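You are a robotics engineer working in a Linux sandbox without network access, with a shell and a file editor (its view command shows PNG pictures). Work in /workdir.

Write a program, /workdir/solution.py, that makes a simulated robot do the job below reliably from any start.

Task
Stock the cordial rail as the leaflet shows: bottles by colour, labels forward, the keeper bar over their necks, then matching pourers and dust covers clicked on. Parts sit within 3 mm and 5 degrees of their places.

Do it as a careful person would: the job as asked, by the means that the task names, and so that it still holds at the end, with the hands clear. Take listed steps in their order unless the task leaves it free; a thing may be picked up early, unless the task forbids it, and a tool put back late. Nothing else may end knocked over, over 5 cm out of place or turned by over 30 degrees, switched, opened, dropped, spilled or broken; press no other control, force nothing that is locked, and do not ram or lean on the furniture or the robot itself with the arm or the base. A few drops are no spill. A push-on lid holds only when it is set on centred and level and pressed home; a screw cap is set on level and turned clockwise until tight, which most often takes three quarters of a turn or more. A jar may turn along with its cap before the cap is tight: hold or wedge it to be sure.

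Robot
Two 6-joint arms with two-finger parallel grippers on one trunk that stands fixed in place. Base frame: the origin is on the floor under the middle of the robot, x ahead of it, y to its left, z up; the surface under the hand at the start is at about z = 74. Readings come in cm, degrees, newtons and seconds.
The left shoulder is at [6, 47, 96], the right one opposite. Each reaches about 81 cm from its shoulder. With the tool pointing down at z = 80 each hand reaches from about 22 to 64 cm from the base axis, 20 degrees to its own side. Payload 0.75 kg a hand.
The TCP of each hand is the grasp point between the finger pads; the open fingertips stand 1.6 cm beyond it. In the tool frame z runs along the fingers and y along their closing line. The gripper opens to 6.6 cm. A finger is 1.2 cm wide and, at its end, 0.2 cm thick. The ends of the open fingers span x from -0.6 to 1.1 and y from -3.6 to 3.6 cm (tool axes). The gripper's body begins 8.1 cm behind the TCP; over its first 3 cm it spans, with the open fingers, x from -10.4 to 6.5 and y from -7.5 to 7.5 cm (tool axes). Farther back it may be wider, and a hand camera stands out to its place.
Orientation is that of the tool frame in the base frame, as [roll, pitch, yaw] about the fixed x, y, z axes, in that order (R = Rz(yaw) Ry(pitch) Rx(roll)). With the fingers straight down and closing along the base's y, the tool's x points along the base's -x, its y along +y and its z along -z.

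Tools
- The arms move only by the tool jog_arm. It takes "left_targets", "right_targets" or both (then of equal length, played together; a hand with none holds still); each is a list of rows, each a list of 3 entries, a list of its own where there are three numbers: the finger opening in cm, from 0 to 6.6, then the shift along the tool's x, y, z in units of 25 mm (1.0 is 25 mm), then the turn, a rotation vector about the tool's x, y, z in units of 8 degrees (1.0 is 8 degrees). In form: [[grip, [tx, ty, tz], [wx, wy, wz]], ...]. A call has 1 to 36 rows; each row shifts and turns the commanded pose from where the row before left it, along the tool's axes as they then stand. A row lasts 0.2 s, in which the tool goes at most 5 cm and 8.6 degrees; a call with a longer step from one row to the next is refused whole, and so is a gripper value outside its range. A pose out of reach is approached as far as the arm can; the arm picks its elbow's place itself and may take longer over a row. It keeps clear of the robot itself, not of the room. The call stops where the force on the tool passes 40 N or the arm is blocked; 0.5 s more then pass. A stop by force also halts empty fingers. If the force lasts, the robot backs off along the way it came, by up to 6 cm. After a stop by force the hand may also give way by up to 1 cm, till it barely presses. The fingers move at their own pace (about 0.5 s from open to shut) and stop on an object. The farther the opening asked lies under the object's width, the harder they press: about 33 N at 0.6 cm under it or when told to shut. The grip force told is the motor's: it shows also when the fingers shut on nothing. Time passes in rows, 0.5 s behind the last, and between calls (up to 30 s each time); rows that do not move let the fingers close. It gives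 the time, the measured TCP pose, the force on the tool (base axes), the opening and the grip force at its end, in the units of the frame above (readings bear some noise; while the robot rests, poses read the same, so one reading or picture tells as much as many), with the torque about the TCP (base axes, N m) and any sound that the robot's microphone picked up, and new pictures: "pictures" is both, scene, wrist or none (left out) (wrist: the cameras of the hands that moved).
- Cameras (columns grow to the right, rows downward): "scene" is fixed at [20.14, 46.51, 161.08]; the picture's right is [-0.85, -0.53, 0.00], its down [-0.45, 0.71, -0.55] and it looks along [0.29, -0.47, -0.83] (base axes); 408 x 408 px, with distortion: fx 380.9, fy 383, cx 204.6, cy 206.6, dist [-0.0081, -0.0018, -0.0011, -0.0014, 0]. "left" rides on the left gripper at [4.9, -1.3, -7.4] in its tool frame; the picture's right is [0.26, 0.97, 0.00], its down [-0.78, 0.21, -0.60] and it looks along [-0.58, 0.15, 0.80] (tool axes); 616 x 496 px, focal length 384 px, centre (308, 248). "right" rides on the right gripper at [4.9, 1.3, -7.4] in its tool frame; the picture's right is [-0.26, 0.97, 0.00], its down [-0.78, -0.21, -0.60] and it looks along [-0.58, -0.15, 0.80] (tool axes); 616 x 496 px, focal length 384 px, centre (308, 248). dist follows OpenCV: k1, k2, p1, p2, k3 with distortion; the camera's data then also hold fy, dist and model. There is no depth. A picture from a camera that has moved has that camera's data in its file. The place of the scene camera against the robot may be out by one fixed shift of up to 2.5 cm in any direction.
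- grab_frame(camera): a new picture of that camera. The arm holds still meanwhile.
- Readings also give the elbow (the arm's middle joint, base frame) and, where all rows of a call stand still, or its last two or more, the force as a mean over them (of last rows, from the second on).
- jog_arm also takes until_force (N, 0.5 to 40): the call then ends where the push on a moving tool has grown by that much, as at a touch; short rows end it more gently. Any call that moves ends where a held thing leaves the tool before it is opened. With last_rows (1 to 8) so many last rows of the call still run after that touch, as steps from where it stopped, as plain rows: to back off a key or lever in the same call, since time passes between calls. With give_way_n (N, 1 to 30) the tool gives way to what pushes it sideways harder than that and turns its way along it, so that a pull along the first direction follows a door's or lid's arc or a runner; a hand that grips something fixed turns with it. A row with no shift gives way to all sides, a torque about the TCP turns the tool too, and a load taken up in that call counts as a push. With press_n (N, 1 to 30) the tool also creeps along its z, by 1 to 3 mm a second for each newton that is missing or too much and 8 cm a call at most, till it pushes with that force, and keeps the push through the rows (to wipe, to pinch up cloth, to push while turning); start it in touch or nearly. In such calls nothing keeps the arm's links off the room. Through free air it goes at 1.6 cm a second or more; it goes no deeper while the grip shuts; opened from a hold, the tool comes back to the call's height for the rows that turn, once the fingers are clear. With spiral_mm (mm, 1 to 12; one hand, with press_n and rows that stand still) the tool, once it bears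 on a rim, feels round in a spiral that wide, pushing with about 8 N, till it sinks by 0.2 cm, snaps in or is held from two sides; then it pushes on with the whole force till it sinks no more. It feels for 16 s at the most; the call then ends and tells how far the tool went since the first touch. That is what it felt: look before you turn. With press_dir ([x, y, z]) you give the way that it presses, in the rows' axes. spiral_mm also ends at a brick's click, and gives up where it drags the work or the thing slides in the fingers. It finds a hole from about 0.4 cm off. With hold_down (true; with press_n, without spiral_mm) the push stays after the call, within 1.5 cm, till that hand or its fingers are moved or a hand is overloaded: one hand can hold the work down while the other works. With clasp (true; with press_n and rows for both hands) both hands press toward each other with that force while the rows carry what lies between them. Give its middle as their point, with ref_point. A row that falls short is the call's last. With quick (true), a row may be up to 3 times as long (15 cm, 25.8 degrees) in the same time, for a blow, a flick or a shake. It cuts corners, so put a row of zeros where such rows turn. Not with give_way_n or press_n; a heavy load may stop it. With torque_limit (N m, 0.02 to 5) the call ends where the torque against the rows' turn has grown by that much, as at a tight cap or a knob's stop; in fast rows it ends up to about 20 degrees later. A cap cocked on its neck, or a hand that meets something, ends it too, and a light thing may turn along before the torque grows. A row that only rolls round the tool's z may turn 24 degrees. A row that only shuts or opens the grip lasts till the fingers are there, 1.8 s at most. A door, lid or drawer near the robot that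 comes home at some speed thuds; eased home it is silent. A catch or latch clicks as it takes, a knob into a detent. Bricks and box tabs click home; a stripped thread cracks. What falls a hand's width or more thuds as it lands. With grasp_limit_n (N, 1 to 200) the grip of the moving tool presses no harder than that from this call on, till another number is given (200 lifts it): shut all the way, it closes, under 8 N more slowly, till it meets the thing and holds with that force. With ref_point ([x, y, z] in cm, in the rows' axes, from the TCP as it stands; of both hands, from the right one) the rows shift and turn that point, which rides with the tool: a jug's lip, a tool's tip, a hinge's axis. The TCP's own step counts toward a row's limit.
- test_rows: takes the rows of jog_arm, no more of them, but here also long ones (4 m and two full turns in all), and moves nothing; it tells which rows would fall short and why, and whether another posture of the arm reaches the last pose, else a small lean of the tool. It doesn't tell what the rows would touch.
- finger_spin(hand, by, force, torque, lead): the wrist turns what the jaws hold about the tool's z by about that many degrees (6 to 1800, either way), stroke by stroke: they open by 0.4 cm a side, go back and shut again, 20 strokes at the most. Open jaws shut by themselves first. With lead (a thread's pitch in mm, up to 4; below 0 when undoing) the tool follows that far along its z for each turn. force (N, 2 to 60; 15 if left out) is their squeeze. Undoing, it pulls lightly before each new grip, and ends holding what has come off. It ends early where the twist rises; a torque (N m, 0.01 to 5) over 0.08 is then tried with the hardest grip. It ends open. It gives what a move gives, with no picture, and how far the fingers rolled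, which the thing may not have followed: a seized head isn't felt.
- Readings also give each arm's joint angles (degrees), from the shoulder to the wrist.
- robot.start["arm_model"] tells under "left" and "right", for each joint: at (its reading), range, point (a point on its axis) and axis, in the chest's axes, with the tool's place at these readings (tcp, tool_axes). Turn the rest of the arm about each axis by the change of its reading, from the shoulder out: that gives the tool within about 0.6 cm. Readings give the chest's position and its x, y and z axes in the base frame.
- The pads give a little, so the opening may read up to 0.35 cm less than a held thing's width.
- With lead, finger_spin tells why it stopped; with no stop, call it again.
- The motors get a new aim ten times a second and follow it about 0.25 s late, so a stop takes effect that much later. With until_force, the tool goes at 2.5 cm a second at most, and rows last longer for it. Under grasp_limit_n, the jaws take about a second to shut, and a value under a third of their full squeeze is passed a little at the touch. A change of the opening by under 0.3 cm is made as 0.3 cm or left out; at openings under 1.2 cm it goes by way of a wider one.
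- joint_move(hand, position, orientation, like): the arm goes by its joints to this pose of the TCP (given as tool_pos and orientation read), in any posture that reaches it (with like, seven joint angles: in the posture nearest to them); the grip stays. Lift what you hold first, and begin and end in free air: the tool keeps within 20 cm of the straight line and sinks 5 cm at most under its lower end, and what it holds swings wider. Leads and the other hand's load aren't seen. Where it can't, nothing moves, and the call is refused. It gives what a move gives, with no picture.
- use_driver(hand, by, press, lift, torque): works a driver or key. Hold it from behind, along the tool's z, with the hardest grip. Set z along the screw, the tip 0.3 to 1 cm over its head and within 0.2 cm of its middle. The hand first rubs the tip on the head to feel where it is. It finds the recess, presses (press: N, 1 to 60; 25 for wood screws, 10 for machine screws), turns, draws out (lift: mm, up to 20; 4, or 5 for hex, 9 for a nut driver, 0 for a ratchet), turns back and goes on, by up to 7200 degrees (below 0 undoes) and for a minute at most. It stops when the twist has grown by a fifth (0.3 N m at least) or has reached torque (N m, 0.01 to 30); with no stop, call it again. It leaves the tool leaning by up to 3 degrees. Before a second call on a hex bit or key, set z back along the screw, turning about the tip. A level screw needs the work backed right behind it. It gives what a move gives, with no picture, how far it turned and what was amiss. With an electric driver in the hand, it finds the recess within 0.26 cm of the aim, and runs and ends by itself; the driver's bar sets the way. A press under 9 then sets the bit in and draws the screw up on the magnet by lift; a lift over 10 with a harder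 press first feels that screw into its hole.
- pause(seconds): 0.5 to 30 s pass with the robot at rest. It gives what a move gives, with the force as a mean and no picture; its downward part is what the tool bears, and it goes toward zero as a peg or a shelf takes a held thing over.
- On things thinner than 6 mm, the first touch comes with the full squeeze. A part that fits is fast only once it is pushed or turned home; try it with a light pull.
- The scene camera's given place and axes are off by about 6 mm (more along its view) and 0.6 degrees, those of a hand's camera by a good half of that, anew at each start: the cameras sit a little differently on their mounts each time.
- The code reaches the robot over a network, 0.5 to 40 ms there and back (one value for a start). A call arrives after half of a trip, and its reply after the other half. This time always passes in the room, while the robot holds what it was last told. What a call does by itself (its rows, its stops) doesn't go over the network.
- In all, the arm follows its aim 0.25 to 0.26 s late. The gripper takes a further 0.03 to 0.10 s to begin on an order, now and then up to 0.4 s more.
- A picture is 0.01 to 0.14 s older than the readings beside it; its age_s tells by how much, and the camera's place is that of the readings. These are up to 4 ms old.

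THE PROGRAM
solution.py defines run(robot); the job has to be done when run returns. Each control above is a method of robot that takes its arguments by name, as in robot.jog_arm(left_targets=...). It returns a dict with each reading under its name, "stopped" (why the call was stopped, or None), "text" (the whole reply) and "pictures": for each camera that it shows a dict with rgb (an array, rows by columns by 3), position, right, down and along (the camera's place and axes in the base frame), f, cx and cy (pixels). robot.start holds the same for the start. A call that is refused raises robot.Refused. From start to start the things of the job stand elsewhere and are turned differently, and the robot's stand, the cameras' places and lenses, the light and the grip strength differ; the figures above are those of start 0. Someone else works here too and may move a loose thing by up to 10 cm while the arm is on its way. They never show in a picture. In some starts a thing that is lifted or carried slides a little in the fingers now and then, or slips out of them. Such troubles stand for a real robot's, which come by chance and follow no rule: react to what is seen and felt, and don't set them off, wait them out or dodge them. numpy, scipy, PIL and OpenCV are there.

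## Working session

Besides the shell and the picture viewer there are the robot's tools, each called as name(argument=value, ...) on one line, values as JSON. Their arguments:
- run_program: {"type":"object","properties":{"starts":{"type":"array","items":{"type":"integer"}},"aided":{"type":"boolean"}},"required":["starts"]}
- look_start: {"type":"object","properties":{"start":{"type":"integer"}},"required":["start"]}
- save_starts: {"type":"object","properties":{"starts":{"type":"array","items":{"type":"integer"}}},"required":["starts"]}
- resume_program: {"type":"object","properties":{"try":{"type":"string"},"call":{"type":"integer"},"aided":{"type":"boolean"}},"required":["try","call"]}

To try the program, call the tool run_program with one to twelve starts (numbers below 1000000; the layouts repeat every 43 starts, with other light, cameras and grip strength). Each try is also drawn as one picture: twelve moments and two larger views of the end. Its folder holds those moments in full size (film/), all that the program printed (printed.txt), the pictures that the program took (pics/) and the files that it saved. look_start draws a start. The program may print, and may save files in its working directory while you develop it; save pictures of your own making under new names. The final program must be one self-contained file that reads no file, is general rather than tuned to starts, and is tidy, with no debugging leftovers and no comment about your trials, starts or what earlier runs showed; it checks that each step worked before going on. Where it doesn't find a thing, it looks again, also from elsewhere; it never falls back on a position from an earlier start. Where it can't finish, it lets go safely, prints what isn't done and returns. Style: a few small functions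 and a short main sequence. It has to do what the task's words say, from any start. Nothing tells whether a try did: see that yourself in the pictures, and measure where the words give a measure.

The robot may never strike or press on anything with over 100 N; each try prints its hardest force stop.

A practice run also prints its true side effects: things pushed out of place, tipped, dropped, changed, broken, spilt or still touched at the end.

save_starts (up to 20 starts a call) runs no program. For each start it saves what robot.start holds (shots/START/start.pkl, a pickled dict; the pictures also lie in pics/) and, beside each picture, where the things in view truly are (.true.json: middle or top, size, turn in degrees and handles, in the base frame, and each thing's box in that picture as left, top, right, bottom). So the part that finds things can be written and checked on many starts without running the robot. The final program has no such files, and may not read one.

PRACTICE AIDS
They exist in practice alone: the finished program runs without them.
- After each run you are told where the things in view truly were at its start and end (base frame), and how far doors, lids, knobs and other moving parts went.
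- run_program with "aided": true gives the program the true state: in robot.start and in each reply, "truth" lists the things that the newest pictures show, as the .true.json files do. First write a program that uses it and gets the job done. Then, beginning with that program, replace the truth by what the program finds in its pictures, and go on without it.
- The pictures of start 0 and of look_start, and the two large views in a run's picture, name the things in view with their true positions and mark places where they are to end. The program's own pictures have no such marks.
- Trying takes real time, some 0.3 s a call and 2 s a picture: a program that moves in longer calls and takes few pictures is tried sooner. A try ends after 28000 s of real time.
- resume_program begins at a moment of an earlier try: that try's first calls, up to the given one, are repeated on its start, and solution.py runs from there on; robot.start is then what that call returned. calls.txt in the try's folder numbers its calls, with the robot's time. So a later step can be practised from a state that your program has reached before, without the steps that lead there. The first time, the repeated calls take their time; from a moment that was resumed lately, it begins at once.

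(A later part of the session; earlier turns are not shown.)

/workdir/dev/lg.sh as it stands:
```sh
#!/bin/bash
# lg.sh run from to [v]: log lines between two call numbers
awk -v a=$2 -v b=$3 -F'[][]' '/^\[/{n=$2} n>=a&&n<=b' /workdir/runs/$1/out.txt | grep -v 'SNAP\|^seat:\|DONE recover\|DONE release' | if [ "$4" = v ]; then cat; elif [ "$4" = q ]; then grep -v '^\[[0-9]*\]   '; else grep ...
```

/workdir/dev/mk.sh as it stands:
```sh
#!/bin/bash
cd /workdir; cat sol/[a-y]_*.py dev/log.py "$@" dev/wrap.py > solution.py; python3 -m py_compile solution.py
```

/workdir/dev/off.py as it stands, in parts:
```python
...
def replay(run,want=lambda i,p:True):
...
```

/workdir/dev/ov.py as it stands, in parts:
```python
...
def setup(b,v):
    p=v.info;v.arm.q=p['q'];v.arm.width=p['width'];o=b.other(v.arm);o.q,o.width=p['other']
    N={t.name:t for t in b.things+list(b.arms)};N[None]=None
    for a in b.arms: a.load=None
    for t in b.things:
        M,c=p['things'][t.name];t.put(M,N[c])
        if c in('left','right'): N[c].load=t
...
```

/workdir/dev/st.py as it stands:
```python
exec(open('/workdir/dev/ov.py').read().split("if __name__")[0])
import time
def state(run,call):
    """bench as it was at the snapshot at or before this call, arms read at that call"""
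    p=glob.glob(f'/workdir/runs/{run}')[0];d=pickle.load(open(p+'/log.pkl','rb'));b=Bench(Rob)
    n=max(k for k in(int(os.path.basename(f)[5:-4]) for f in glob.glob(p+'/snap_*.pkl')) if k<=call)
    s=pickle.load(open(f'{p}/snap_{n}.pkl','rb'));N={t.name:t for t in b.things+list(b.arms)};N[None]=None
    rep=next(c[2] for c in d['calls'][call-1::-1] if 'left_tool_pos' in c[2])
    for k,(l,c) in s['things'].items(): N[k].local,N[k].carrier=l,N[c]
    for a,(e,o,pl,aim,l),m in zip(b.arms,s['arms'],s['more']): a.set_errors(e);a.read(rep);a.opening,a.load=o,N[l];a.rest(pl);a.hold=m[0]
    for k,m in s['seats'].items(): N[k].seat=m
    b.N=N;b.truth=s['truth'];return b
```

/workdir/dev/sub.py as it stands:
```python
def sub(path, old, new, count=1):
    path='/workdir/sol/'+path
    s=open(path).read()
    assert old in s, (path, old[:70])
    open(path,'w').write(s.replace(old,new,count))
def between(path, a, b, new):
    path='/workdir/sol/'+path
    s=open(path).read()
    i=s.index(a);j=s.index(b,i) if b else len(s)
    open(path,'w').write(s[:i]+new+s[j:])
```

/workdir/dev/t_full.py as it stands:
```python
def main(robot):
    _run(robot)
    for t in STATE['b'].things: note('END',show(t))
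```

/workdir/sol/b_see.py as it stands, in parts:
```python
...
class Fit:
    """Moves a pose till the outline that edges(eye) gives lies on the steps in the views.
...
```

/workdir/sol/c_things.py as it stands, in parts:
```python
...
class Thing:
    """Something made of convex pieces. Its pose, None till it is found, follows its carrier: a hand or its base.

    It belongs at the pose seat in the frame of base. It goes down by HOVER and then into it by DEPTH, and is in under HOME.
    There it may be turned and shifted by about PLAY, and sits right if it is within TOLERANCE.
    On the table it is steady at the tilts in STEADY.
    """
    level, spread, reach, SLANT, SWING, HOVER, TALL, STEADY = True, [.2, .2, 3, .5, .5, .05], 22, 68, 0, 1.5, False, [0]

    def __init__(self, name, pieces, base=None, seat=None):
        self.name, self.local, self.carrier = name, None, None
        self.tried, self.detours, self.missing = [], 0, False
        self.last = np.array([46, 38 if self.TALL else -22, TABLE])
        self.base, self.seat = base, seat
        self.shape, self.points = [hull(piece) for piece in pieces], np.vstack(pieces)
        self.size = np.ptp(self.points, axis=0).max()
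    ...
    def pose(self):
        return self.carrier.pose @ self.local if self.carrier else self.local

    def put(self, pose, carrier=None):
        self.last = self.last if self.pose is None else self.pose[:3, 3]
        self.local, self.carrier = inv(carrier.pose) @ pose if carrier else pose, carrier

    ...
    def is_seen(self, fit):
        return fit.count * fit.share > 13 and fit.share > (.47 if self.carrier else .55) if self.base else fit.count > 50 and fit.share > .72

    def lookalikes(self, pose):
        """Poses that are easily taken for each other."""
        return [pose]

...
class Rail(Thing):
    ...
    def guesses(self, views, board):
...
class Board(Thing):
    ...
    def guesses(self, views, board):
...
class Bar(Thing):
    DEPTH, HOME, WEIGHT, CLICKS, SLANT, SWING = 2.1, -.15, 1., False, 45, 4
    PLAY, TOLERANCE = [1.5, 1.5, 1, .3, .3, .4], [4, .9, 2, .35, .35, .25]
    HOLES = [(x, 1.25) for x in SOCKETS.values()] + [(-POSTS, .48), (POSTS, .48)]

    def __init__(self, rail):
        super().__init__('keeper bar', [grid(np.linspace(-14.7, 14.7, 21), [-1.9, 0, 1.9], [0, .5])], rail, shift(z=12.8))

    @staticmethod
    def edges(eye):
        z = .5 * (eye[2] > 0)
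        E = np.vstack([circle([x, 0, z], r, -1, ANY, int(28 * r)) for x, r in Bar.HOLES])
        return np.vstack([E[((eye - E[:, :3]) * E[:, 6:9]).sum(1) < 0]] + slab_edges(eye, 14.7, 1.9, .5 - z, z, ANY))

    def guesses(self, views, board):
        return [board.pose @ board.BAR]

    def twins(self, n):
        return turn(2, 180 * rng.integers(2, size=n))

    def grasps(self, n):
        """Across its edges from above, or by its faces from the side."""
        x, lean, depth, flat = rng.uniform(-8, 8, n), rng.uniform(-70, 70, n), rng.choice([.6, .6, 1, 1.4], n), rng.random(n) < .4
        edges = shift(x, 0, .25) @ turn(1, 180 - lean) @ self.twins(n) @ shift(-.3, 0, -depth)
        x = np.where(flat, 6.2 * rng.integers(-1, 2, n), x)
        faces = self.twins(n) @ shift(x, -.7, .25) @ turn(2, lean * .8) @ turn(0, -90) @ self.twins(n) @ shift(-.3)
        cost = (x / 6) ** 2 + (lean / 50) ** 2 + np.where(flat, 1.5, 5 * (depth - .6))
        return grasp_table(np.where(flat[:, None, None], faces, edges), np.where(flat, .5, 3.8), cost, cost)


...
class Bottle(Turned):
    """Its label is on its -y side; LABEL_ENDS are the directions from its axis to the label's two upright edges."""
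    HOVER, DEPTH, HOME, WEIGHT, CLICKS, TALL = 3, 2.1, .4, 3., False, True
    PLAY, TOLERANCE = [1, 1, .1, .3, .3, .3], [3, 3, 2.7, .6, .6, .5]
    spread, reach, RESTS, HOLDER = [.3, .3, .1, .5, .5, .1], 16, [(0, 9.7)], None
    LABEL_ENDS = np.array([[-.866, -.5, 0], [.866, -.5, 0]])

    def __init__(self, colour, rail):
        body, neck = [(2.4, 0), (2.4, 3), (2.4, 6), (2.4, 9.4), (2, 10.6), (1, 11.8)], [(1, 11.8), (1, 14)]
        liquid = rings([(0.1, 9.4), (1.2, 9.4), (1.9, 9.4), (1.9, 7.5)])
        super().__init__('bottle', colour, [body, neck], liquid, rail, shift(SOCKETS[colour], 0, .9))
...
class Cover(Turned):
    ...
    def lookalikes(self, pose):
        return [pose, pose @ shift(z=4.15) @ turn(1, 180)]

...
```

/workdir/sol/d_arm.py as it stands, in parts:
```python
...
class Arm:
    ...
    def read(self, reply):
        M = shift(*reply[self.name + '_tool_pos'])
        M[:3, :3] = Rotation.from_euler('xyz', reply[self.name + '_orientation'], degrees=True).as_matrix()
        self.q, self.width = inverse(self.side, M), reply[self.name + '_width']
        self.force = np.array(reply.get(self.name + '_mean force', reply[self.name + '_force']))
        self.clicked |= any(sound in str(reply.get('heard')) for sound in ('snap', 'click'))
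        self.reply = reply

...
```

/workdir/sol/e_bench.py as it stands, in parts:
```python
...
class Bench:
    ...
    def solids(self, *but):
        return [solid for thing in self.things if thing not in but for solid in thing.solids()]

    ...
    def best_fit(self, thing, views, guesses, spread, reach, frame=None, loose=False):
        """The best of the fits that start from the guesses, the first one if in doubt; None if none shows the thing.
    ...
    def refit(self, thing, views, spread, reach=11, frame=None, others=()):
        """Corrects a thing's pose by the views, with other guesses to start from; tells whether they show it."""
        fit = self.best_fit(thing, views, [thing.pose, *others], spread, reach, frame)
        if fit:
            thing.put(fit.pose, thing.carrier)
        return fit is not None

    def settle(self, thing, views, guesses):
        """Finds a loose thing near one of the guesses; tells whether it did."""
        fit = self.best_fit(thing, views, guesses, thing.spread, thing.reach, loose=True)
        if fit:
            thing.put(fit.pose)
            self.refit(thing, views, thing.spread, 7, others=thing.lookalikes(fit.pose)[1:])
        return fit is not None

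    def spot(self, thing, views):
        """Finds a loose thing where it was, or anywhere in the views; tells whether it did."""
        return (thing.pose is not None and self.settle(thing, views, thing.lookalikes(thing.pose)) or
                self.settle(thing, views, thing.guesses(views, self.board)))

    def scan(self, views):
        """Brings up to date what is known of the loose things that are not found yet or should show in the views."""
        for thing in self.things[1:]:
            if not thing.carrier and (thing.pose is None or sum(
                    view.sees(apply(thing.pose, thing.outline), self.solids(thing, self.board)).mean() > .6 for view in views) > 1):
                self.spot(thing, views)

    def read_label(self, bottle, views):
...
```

```bash
cd /workdir && W=220 bash dev/lg.sh 038_start14 405 448 v | grep -v "slide 1" | head -30; echo; W=220 bash dev/lg.sh 038_start16 480 518 v | grep -v "slide 1" | head -30; echo;  W=220 bash dev/lg.sh 038_start20 92 108 v | head -20
```

```text
[408] right line_up 4 moved [1.07 -0.01 -1.93] F [-4. -4. 2.] w 5.4 miss [-0.17 0.05 0.04] [-0.05 -0.04 -0.02] 
[409] fit keeper bar 81 0.98 turn [-0.02 0.15 0.03] move [0. 0.02 -0.07] pic 72
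[413] right line_up 4 moved [0.45 -0.02 -0.44] F [-3. -4. 4.] w 5.4 miss [0.09 -0.13 -0.01] [0.03 -0.05 0.06] 
[415] right grip 1 moved [0.09 0.07 0.04] F [-3. -4. 3.] w 3.73 miss [0.49 -0.34 -0.43] [0.13 0.09 0.07] 
[421] fit keeper bar 57 0.84 turn [0.2 0.04 -0.27] move [0.05 0.07 0.07] pic 73
[421] DONE pick keeper bar [46.13 -12.09 79.69] yaw -3.9 tilt 0.7 truth ([46.3, -12.3, 79.8], -4.0, 1) t 918
[425] right line_up 2 moved [0.32 0.03 -0.29] F [-1. -1. 1.] w 3.73 miss [0.08 -0.11 -0.42] [0.09 0.06 0.02] seat [0.08 -0.11 -0.42] [0.12 0.05 3.12]
[425] DONE carry keeper bar [46.34 9.06 90.17] yaw 66.8 tilt 0.1 truth ([46.5, 9.0, 90.3], 67.0, 1) t 931
[429] anchor 75 0.79 [-0.04 -0.08 0.11 -0.09 0.08 0.02] cam [46.64 26.22 107.6]
[429] anchor 262 0.7 [-0.32 -0.1 0.03 0.01 -0.06 0.08] cam [27.99 11.79 110.25]
[429] fit keeper bar 237 0.85 turn [0.7 1.38 -0.18] move [0.02 -0.14 -0.01] pic 75
[433] right line_up 4 moved [-0.04 0.1 -0.6] F [-1. -1. 2.] w 3.73 miss [-0.02 0.05 0.23] [0.08 0.02 0.] seat [-0.02 0.05 0.23] [0.06 0.03 2.5]
[433] DONE aim keeper bar [46.28 9.04 89.55] yaw 67.4 tilt 0.1 truth ([46.4, 9.1, 89.7], 68.0, 1) t 946
[441] right sink 8 moved [0.24 0.19 -0.96] F [-3. -2. 8.] w 3.73 miss [0.81 -0.37 0.13] [0.31 0.21 0.93] seat [0.81 -0.37 0.13] [0.31 0.22 1.6]
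[442] right wiggle 1 moved [0.14 -0. -0.02] F [-6. -9. 3.] w 3.72 miss [0.92 -0.65 -0.08] [0.45 0.21 0.91] seat [0.92 -0.65 -0.08] [0.46 0.22 1.6]
[443] right wiggle 1 moved [0.01 0.04 0.] F [-6. -8. 2.] w 3.72 miss [0.81 -0.69 0.07] [0.46 0.25 0.91] seat [0.81 -0.69 0.07] [0.46 0.26 1.59]
[444] right wiggle 1 moved [-0.06 -0.02 -0.] F [-7. -9. 3.] w 3.72 miss [0.89 -0.47 0.16] [0.4 0.23 0.91] seat [0.89 -0.47 0.16] [0.39 0.25 1.59]
[445] right wiggle 1 moved [0.02 0.03 -0.02] F [-7. -9. 2.] w 3.72 miss [0.99 -0.42 -0.08] [0.42 0.26 0.88] seat [0.99 -0.42 -0.08] [0.43 0.27 1.57]
[445] FAIL insert the keeper bar did not go in

[481] right grip 1 moved [-0.02 0.04 -0.02] F [2. 2. 1.] w 4.96 miss [0.46 -0.27 -0.11] [-0.01 0.09 0.4] 
[486] fit keeper bar 159 0.91 turn [0.13 0.16 -0.06] move [-0.02 -0. 0.1] pic 87
[486] DONE hand_over keeper bar [37.15 -9.7 99.71] yaw 128.3 tilt 1.1 truth ([36.9, -10.3, 99.4], 128.0, 1) t 1054
[489] left line_up 2 moved [-0.11 0.11 -0.23] F [-0. -1. 2.] w 3.72 miss [-0.1 -0.36 -0.09] [-0.02 -0.05 0.23] seat [-0.1 -0.36 -0.09] [-0.02 -0.06 3.38]
[489] DONE carry keeper bar [46.37 11.94 90.43] yaw 144.3 tilt 0.4 truth ([46.3, 11.4, 90.3], 144.0, 1) t 1059
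[490] right grip 1 moved [-0.03 -0.02 -0.01] F [-2. -0. -1.] w 6.54 miss [0. 0. -0.1] [-0.03 -0.02 -0.01] 
[494] anchor 194 0.66 [-0.18 0.03 -0.21 -0.07 -0.09 -0.12] cam [33.37 3.18 108.97]
[494] anchor 110 0.81 [0.09 0.08 -0.04 -0.07 0.09 0.07] cam [52.95 -5.17 108.94]
[494] fit keeper bar 216 0.68 turn [-2.71 2.45 -0.21] move [-0.07 -0.03 -0.28] pic 89
[496] left line_up 2 moved [0.07 0.05 -0.65] F [-0. 0. 2.] w 3.72 miss [0.08 0.19 -0.22] [0.04 0.05 -0.04] seat [0.08 0.19 -0.22] [0.02 0.02 2.43]
[500] anchor 106 0.78 [0.13 0.04 -0.03 -0.05 0.13 0.03] cam [52.86 -5.26 108.41]
[500] anchor 190 0.7 [-0.25 0.04 -0.15 -0.08 -0.07 -0.08] cam [33.64 3.2 108.98]
[500] fit keeper bar 254 0.78 turn [1.57 -0.99 0.15] move [0.01 0. 0.1] pic 91
[506] left line_up 6 moved [-0.01 -0.05 -0.] F [0. -1. 2.] w 3.72 miss [-0.01 -0.1 -0.02] [0.01 -0.05 0.07] seat [-0.01 -0.1 -0.02] [0.01 -0.05 2.58]
[506] DONE aim keeper bar [46.41 11.96 89.63] yaw 144.4 tilt 0.1 truth ([46.4, 11.4, 89.7], 144.0, 2) t 1091
[511] left sink 5 moved [0.3 -0.19 -0.61] F [-1. 1. 7.] w 3.72 miss [-0.71 -0.84 -0.03] [0.32 -0.23 0.64] seat [-0.71 -0.84 -0.03] [0.33 -0.25 2.1]
[512] left wiggle 1 moved [0.03 0.14 -0.01] F [4. -3. 1.] w 3.72 miss [-0.46 -0.77 0.18] [0.35 -0.09 0.63] seat [-0.46 -0.77 0.18] [0.37 -0.08 2.07]
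[513] left wiggle 1 moved [0.04 -0.12 -0.01] F [2. -3. 2.] w 3.72 miss [-0.85 -0.62 0.3] [0.39 -0.21 0.62] seat [-0.85 -0.62 0.3] [0.42 -0.19 2.07]
[514] left wiggle 1 moved [-0.09 0.02 -0.01] F [2. -3. 1.] w 3.72 miss [-0.8 -0.53 0.2] [0.3 -0.19 0.61] seat [-0.8 -0.53 0.2] [0.32 -0.19 2.05]
[515] left wiggle 1 moved [-0.17 0.22 -0.61] F [6. -3. 0.] w 3.72 miss [0.18 0.01 0.34] [0.13 0.03 0.] seat [0.18 0.01 0.34] [0.15 0.07 1.31]
[517] FAIL insert the keeper bar did not go in

[92] left slide 1 moved [-0.03 0.02 10.91] F [2. -0. -8.] w 1.86 miss [0.06 0.05 -0.57] [-0.02 -0.09 -0.06] 
[92] DONE pick blue bottle [41.19 34.99 95.97] yaw -101.4 tilt 0.3 truth ([41.5, 35.3, 96.2], -97.0, 0) t 414
[95] anchor 135 0.84 [0.07 0.05 0.04 -0.05 0. 0.02] cam [55.51 -8. 111.61]
[97] left line_up 2 moved [-0.52 -0.19 -1.7] F [14. -13. 0.] w 1.86 miss [0.7 0.37 -0.18] [-0.2 -0.24 -0.94] 
[98] left slide 1 moved [0.28 0.35 0.07] F [14. -13. -1.] w 1.86 miss [0.07 -0.13 -0.13] [0.08 0.11 0.08] 
[99] left slide 1 moved [-0.03 0.01 -1.13] F [14. -13. -2.] w 1.86 miss [0.08 -0. -0.07] [0.05 0.12 -0.1] 
[100] left slide 1 moved [0.02 0.03 -0.81] F [14. -12. -2.] w 1.86 miss [0. -0.07 -0.06] [0.07 0.15 0.04] 
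[101] left slide 1 moved [0.03 -0.01 -0.89] F [14. -12. -2.] w 1.86 miss [0.01 -0.07 0.06] [0.09 0.14 0.1] 
[102] left slide 1 moved [0.04 0. -1.09] F [13. -11. -3.] w 1.83 miss [-0. -0.2 0.25] [0.13 0.14 -0.04] 
[103] left slide 1 moved [-0. -0.04 -0.76] F [13. -10. -4.] w 1.83 miss [-0.13 -0.21 0.2] [0.13 0.11 0.15] 
[104] left slide 1 moved [-0.11 0.07 -1.39] F [9. -7. -2.] w 1.83 miss [-0.02 0.24 0.33] [0.02 0.17 -0.28] 
[105] left slide 1 moved [0.02 -0.02 -0.11] F [-2. 1. -3.] w 1.83 miss [-0.1 0.04 0.3] [0.04 0.15 0.55] 
[106] left slide 1 moved [0.15 -0.12 -0.52] F [2. -1. -0.] w 1.83 miss [-0.6 -0.45 0.31] [0.19 0.04 0.99] 
[106] left sink 9 moved [0.4 0.28 -6.62] F [2. -1. -0.] w 1.83 miss [-0.6 -0.45 0.31] [0.19 0.04 0.99] 
[106] FAIL carry something is in the way of the blue bottle
[107] left slide 1 moved [-0.18 0.01 -0.1] F [3. -1. -6.] w 1.83 miss [0.25 0.46 0.18] [-0.18 0.01 -0.4] 
[108] left slide 1 moved [0.13 -0.13 1.14] F [2. -2. -5.] w 1.83 miss [-0.1 0.11 0.17] [-0.05 -0.12 0.33] 
```

```bash
cd /workdir && W=220 bash dev/lg.sh 038_start22 1108 1134 v | grep -v "fit .*\(pourer\|bottle\|bar\)" | head -30; grep -h "ROUTE.*cover" runs/03[78]*/out.txt | sed 's/  */ /g; s/\[ /[/g' | awk '{for(i=1;i<=NF;i++) if($i=="at"){print $(i+3); break}}' | tr -d ']' | sort -n | head -12 | tr '\n' ' '
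```

```text
[1108] fit red dust cover 93 0.6 turn [0.67 0.34 1.19] move [0.04 -0.02 -0.01] pic 169
[1108] fit red dust cover 95 0.61 turn [0.55 0.17 0.65] move [0.04 -0.01 -0.03] pic 169
[1108] DONE locate red dust cover [70.1 -28.74 75.18] yaw -104.9 tilt 107.3 truth ([70.2, -29.0, 74.7], -175.0, 93) t 2095
[1108] ROUTE red dust cover 6.0 right w 1.56 2.56 2.76 tilt 28 cam over at [-0.76 0.48 -0.1] -> tilt 16 cam under at [0.04 -0.03 4.11] PASSED cpu 1.2
[1109] right grip 1 moved [0.01 -0.01 0.] F [10. 3. -3.] w 2.56 miss [0.06 -0.41 0.14] [0.01 -0.01 0.] 
[1111] fit red dust cover 69 0.88 turn [-1.73 1.72 9.2] move [0.64 -0.07 -0.07] pic 170
[1115] right line_up 4 moved [1.67 -0.01 -2.13] F [-11. -3. 2.] w 2.56 miss [-0. 0.04 0.23] [0.02 0.04 -0.01] 
[1116] fit red dust cover 66 0.87 turn [0.29 0.28 1.28] move [0.11 0. -0.02] pic 171
[1118] right line_up 2 moved [0.35 0. -0.57] F [-10. -4. 2.] w 2.56 miss [-0.07 -0.07 0.34] [-0.01 -0.01 -0.02] 
[1119] right slide 1 moved [0.87 0.49 -2.12] F [-13. -4. 2.] w 2.56 miss [-0.06 -0.07 0.36] [-0.07 0.04 0.03] 
[1120] right grip 1 moved [0.05 0.13 0.02] F [-11. -3. 2.] w 0.0 miss [-0.27 -0.04 0.37] [-0.02 0.18 0.04] 
[1122] right grip 1 moved [0.04 0.11 0.05] F [-2. -1. 0.] w 2.6 miss [0.16 -0.16 0.39] [0.1 0.1 0.24] 
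[1123] right slide 1 moved [-0.45 -0.12 -0.03] F [14. 4. -4.] w 2.6 miss [-0.05 0.09 0.49] [-0.08 0.1 -0.42] 
[1124] right slide 1 moved [-0.46 -0.29 1.75] F [12. 4. -4.] w 2.6 miss [-0.11 -0.05 0.48] [0.05 0.09 -0.03] 
[1125] right slide 1 moved [-1.2 -0.41 2.51] F [12. 3. -3.] w 2.6 miss [-0.11 -0.04 0.17] [-0.06 0.17 -0.05] 
[1125] FAIL pick the fingers missed the red dust cover
[1126] right grip 1 moved [-0.17 -0.14 -0.09] F [6. 2. -3.] w 6.59 miss [-0.13 0.59 0.] [-0.23 0.04 -0.15] 
[1130] fit red dust cover 137 0.88 turn [16.46 -0.9 20.13] move [1.71 0.93 -0.83] pic 173
[1130] fit red dust cover 143 0.93 turn [1.48 0.82 1.1] move [0.05 -0.02 -0.05] pic 173
[1130] fit red dust cover 139 0.9 turn [0.03 0.02 0.01] move [0. -0. -0.] pic 173
[1134] fit red dust cover 143 0.92 turn [0.1 0.05 0.05] move [-0. 0. 0.] pic 175
[1134] fit red dust cover 143 0.92 turn [0.02 0.01 0.02] move [-0. 0. -0.] pic 175
[1134] DONE locate red dust cover [71.52 -28.04 74.78] yaw -49.2 tilt 90.9 truth ([71.1, -28.3, 74.7], 34.0, 93) t 2128
[1134] ROUTE red dust cover 13.9 right w 4.15 5.75 5.35 tilt 39 cam under at [-1.12 0.52 2.08] -> tilt 73 cam over at [0.62 -0.42 1.47] PASSED cpu 1.1
-0.14 -0.1 -0.08 -0.06 -0.03 0.09 0.17 0.29 0.32 0.34 0.37 0.43 
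```

```bash
cd /workdir && grep -n "settle" sol/*.py dev/*.py | cut -c1-100; cat > /tmp/e4.py <<'E'
exec(open('/workdir/dev/sub.py').read())
between('e_bench.py','    def settle(','    def scan(','''    def spot(self, thing, views):
        """Finds a loose thing where it was, or anywhere in the views; tells whether it did."""
        near = [] if thing.pose is None else thing.lookalikes(thing.pose)
        fit = self.best_fit(thing, views, near, thing.spread, thing.reach, loose=True)
        if not fit or thing.CLICKS and fit.share < .75:
            fit = self.best_fit(thing, views, near + thing.guesses(views, self.board), thing.spread, thing.reach, loose=True)
        if fit:
            thing.put(fit.pose)
            self.refit(thing, views, thing.spread, 7, others=thing.lookalikes(fit.pose)[1:])
        return fit is not None

''')
sub('c_things.py',"fit.share > (.47 if self.carrier else .55) if self.base","fit.share > (.47 if self.carrier else .5) if self.base")
sub('c_things.py',"level, spread, reach, SLANT, SWING, HOVER, TALL, STEADY = True, [.2, .2, 3, .5, .5, .05], 22, 68, 0, 1.5, False, [0]",
"level, spread, reach = True, [.2, .2, 3, .5, .5, .05], 22\n    SLANT, SWING, HOVER, STEADY, TALL, CLICKS = 68, 0, 1.5, [0], False, False")
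sub('c_things.py',"DEPTH, HOME, WEIGHT, CLICKS, SLANT, SWING = 2.1, -.15, 1., False, 45, 4","DEPTH, HOME, WEIGHT, SLANT, SWING = 2.1, -.15, 1., 45, 4")
sub('c_things.py',"HOVER, DEPTH, HOME, WEIGHT, CLICKS, TALL = 3, 2.1, .4, 3., False, True","HOVER, DEPTH, HOME, WEIGHT, TALL = 3, 2.1, .4, 3., True")
E
python3 /tmp/e4.py; cat > /tmp/t4.py <<'E'
exec(open('/workdir/dev/st.py').read())
for run,idx,name in (('038_start22',(168,169),'red dust cover'),('038_start19',(113,114),'yellow pourer')):
    b,d,V=replay(run,lambda i,p:i in idx);views=[V[i] for i in idx];setup(b,views[-1]);t=next(t for t in b.things if t.name==name)
    print(t.pose[:3,2],t.pose[:3,3]);c=time.process_time();print(b.spot(t,views),t.pose[:3,2],t.pose[:3,3],time.process_time()-c)
    f=Fit(views,t.edges,t.pose,t.spread,3,b.solids(t));print(f.count,f.share)
E
python3 /tmp/t4.py
```

```text
sol/e_bench.py:149:    def settle(self, thing, views, guesses):
sol/e_bench.py:159:        return (thing.pose is not None and self.settle(thing, views, thing.lookal
sol/e_bench.py:160:                self.settle(thing, views, thing.guesses(views, self.board)))
dev/t_servo2.py:18:            E.append((L.q-q,(L.pose-M)[:3,3]));L.settle(M,0,1)
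[ 0.21  0.92 -0.33] [ 69.64 -30.63  75.79]
True [-0.25  0.97 -0.03] [ 71.02 -30.79  74.92] 1.181114493
145 0.9294871794871795
[ 0.99 -0.16 -0.04] [ 57.71 -24.35  76.27]
True [ 0.99 -0.15 -0.06] [ 57.58 -24.44  76.39] 1.6954263820000004
117 0.5416666666666666
```

```bash
cd /workdir && python3 - <<'E'
exec(open('/workdir/dev/sub.py').read())
sub('c_things.py',"fit.share > (.47 if self.carrier else .5) if self.base","fit.share > .48 if self.base")
E
bash dev/mk.sh dev/trace.py dev/t_full.py
```

```text
(no output)
```

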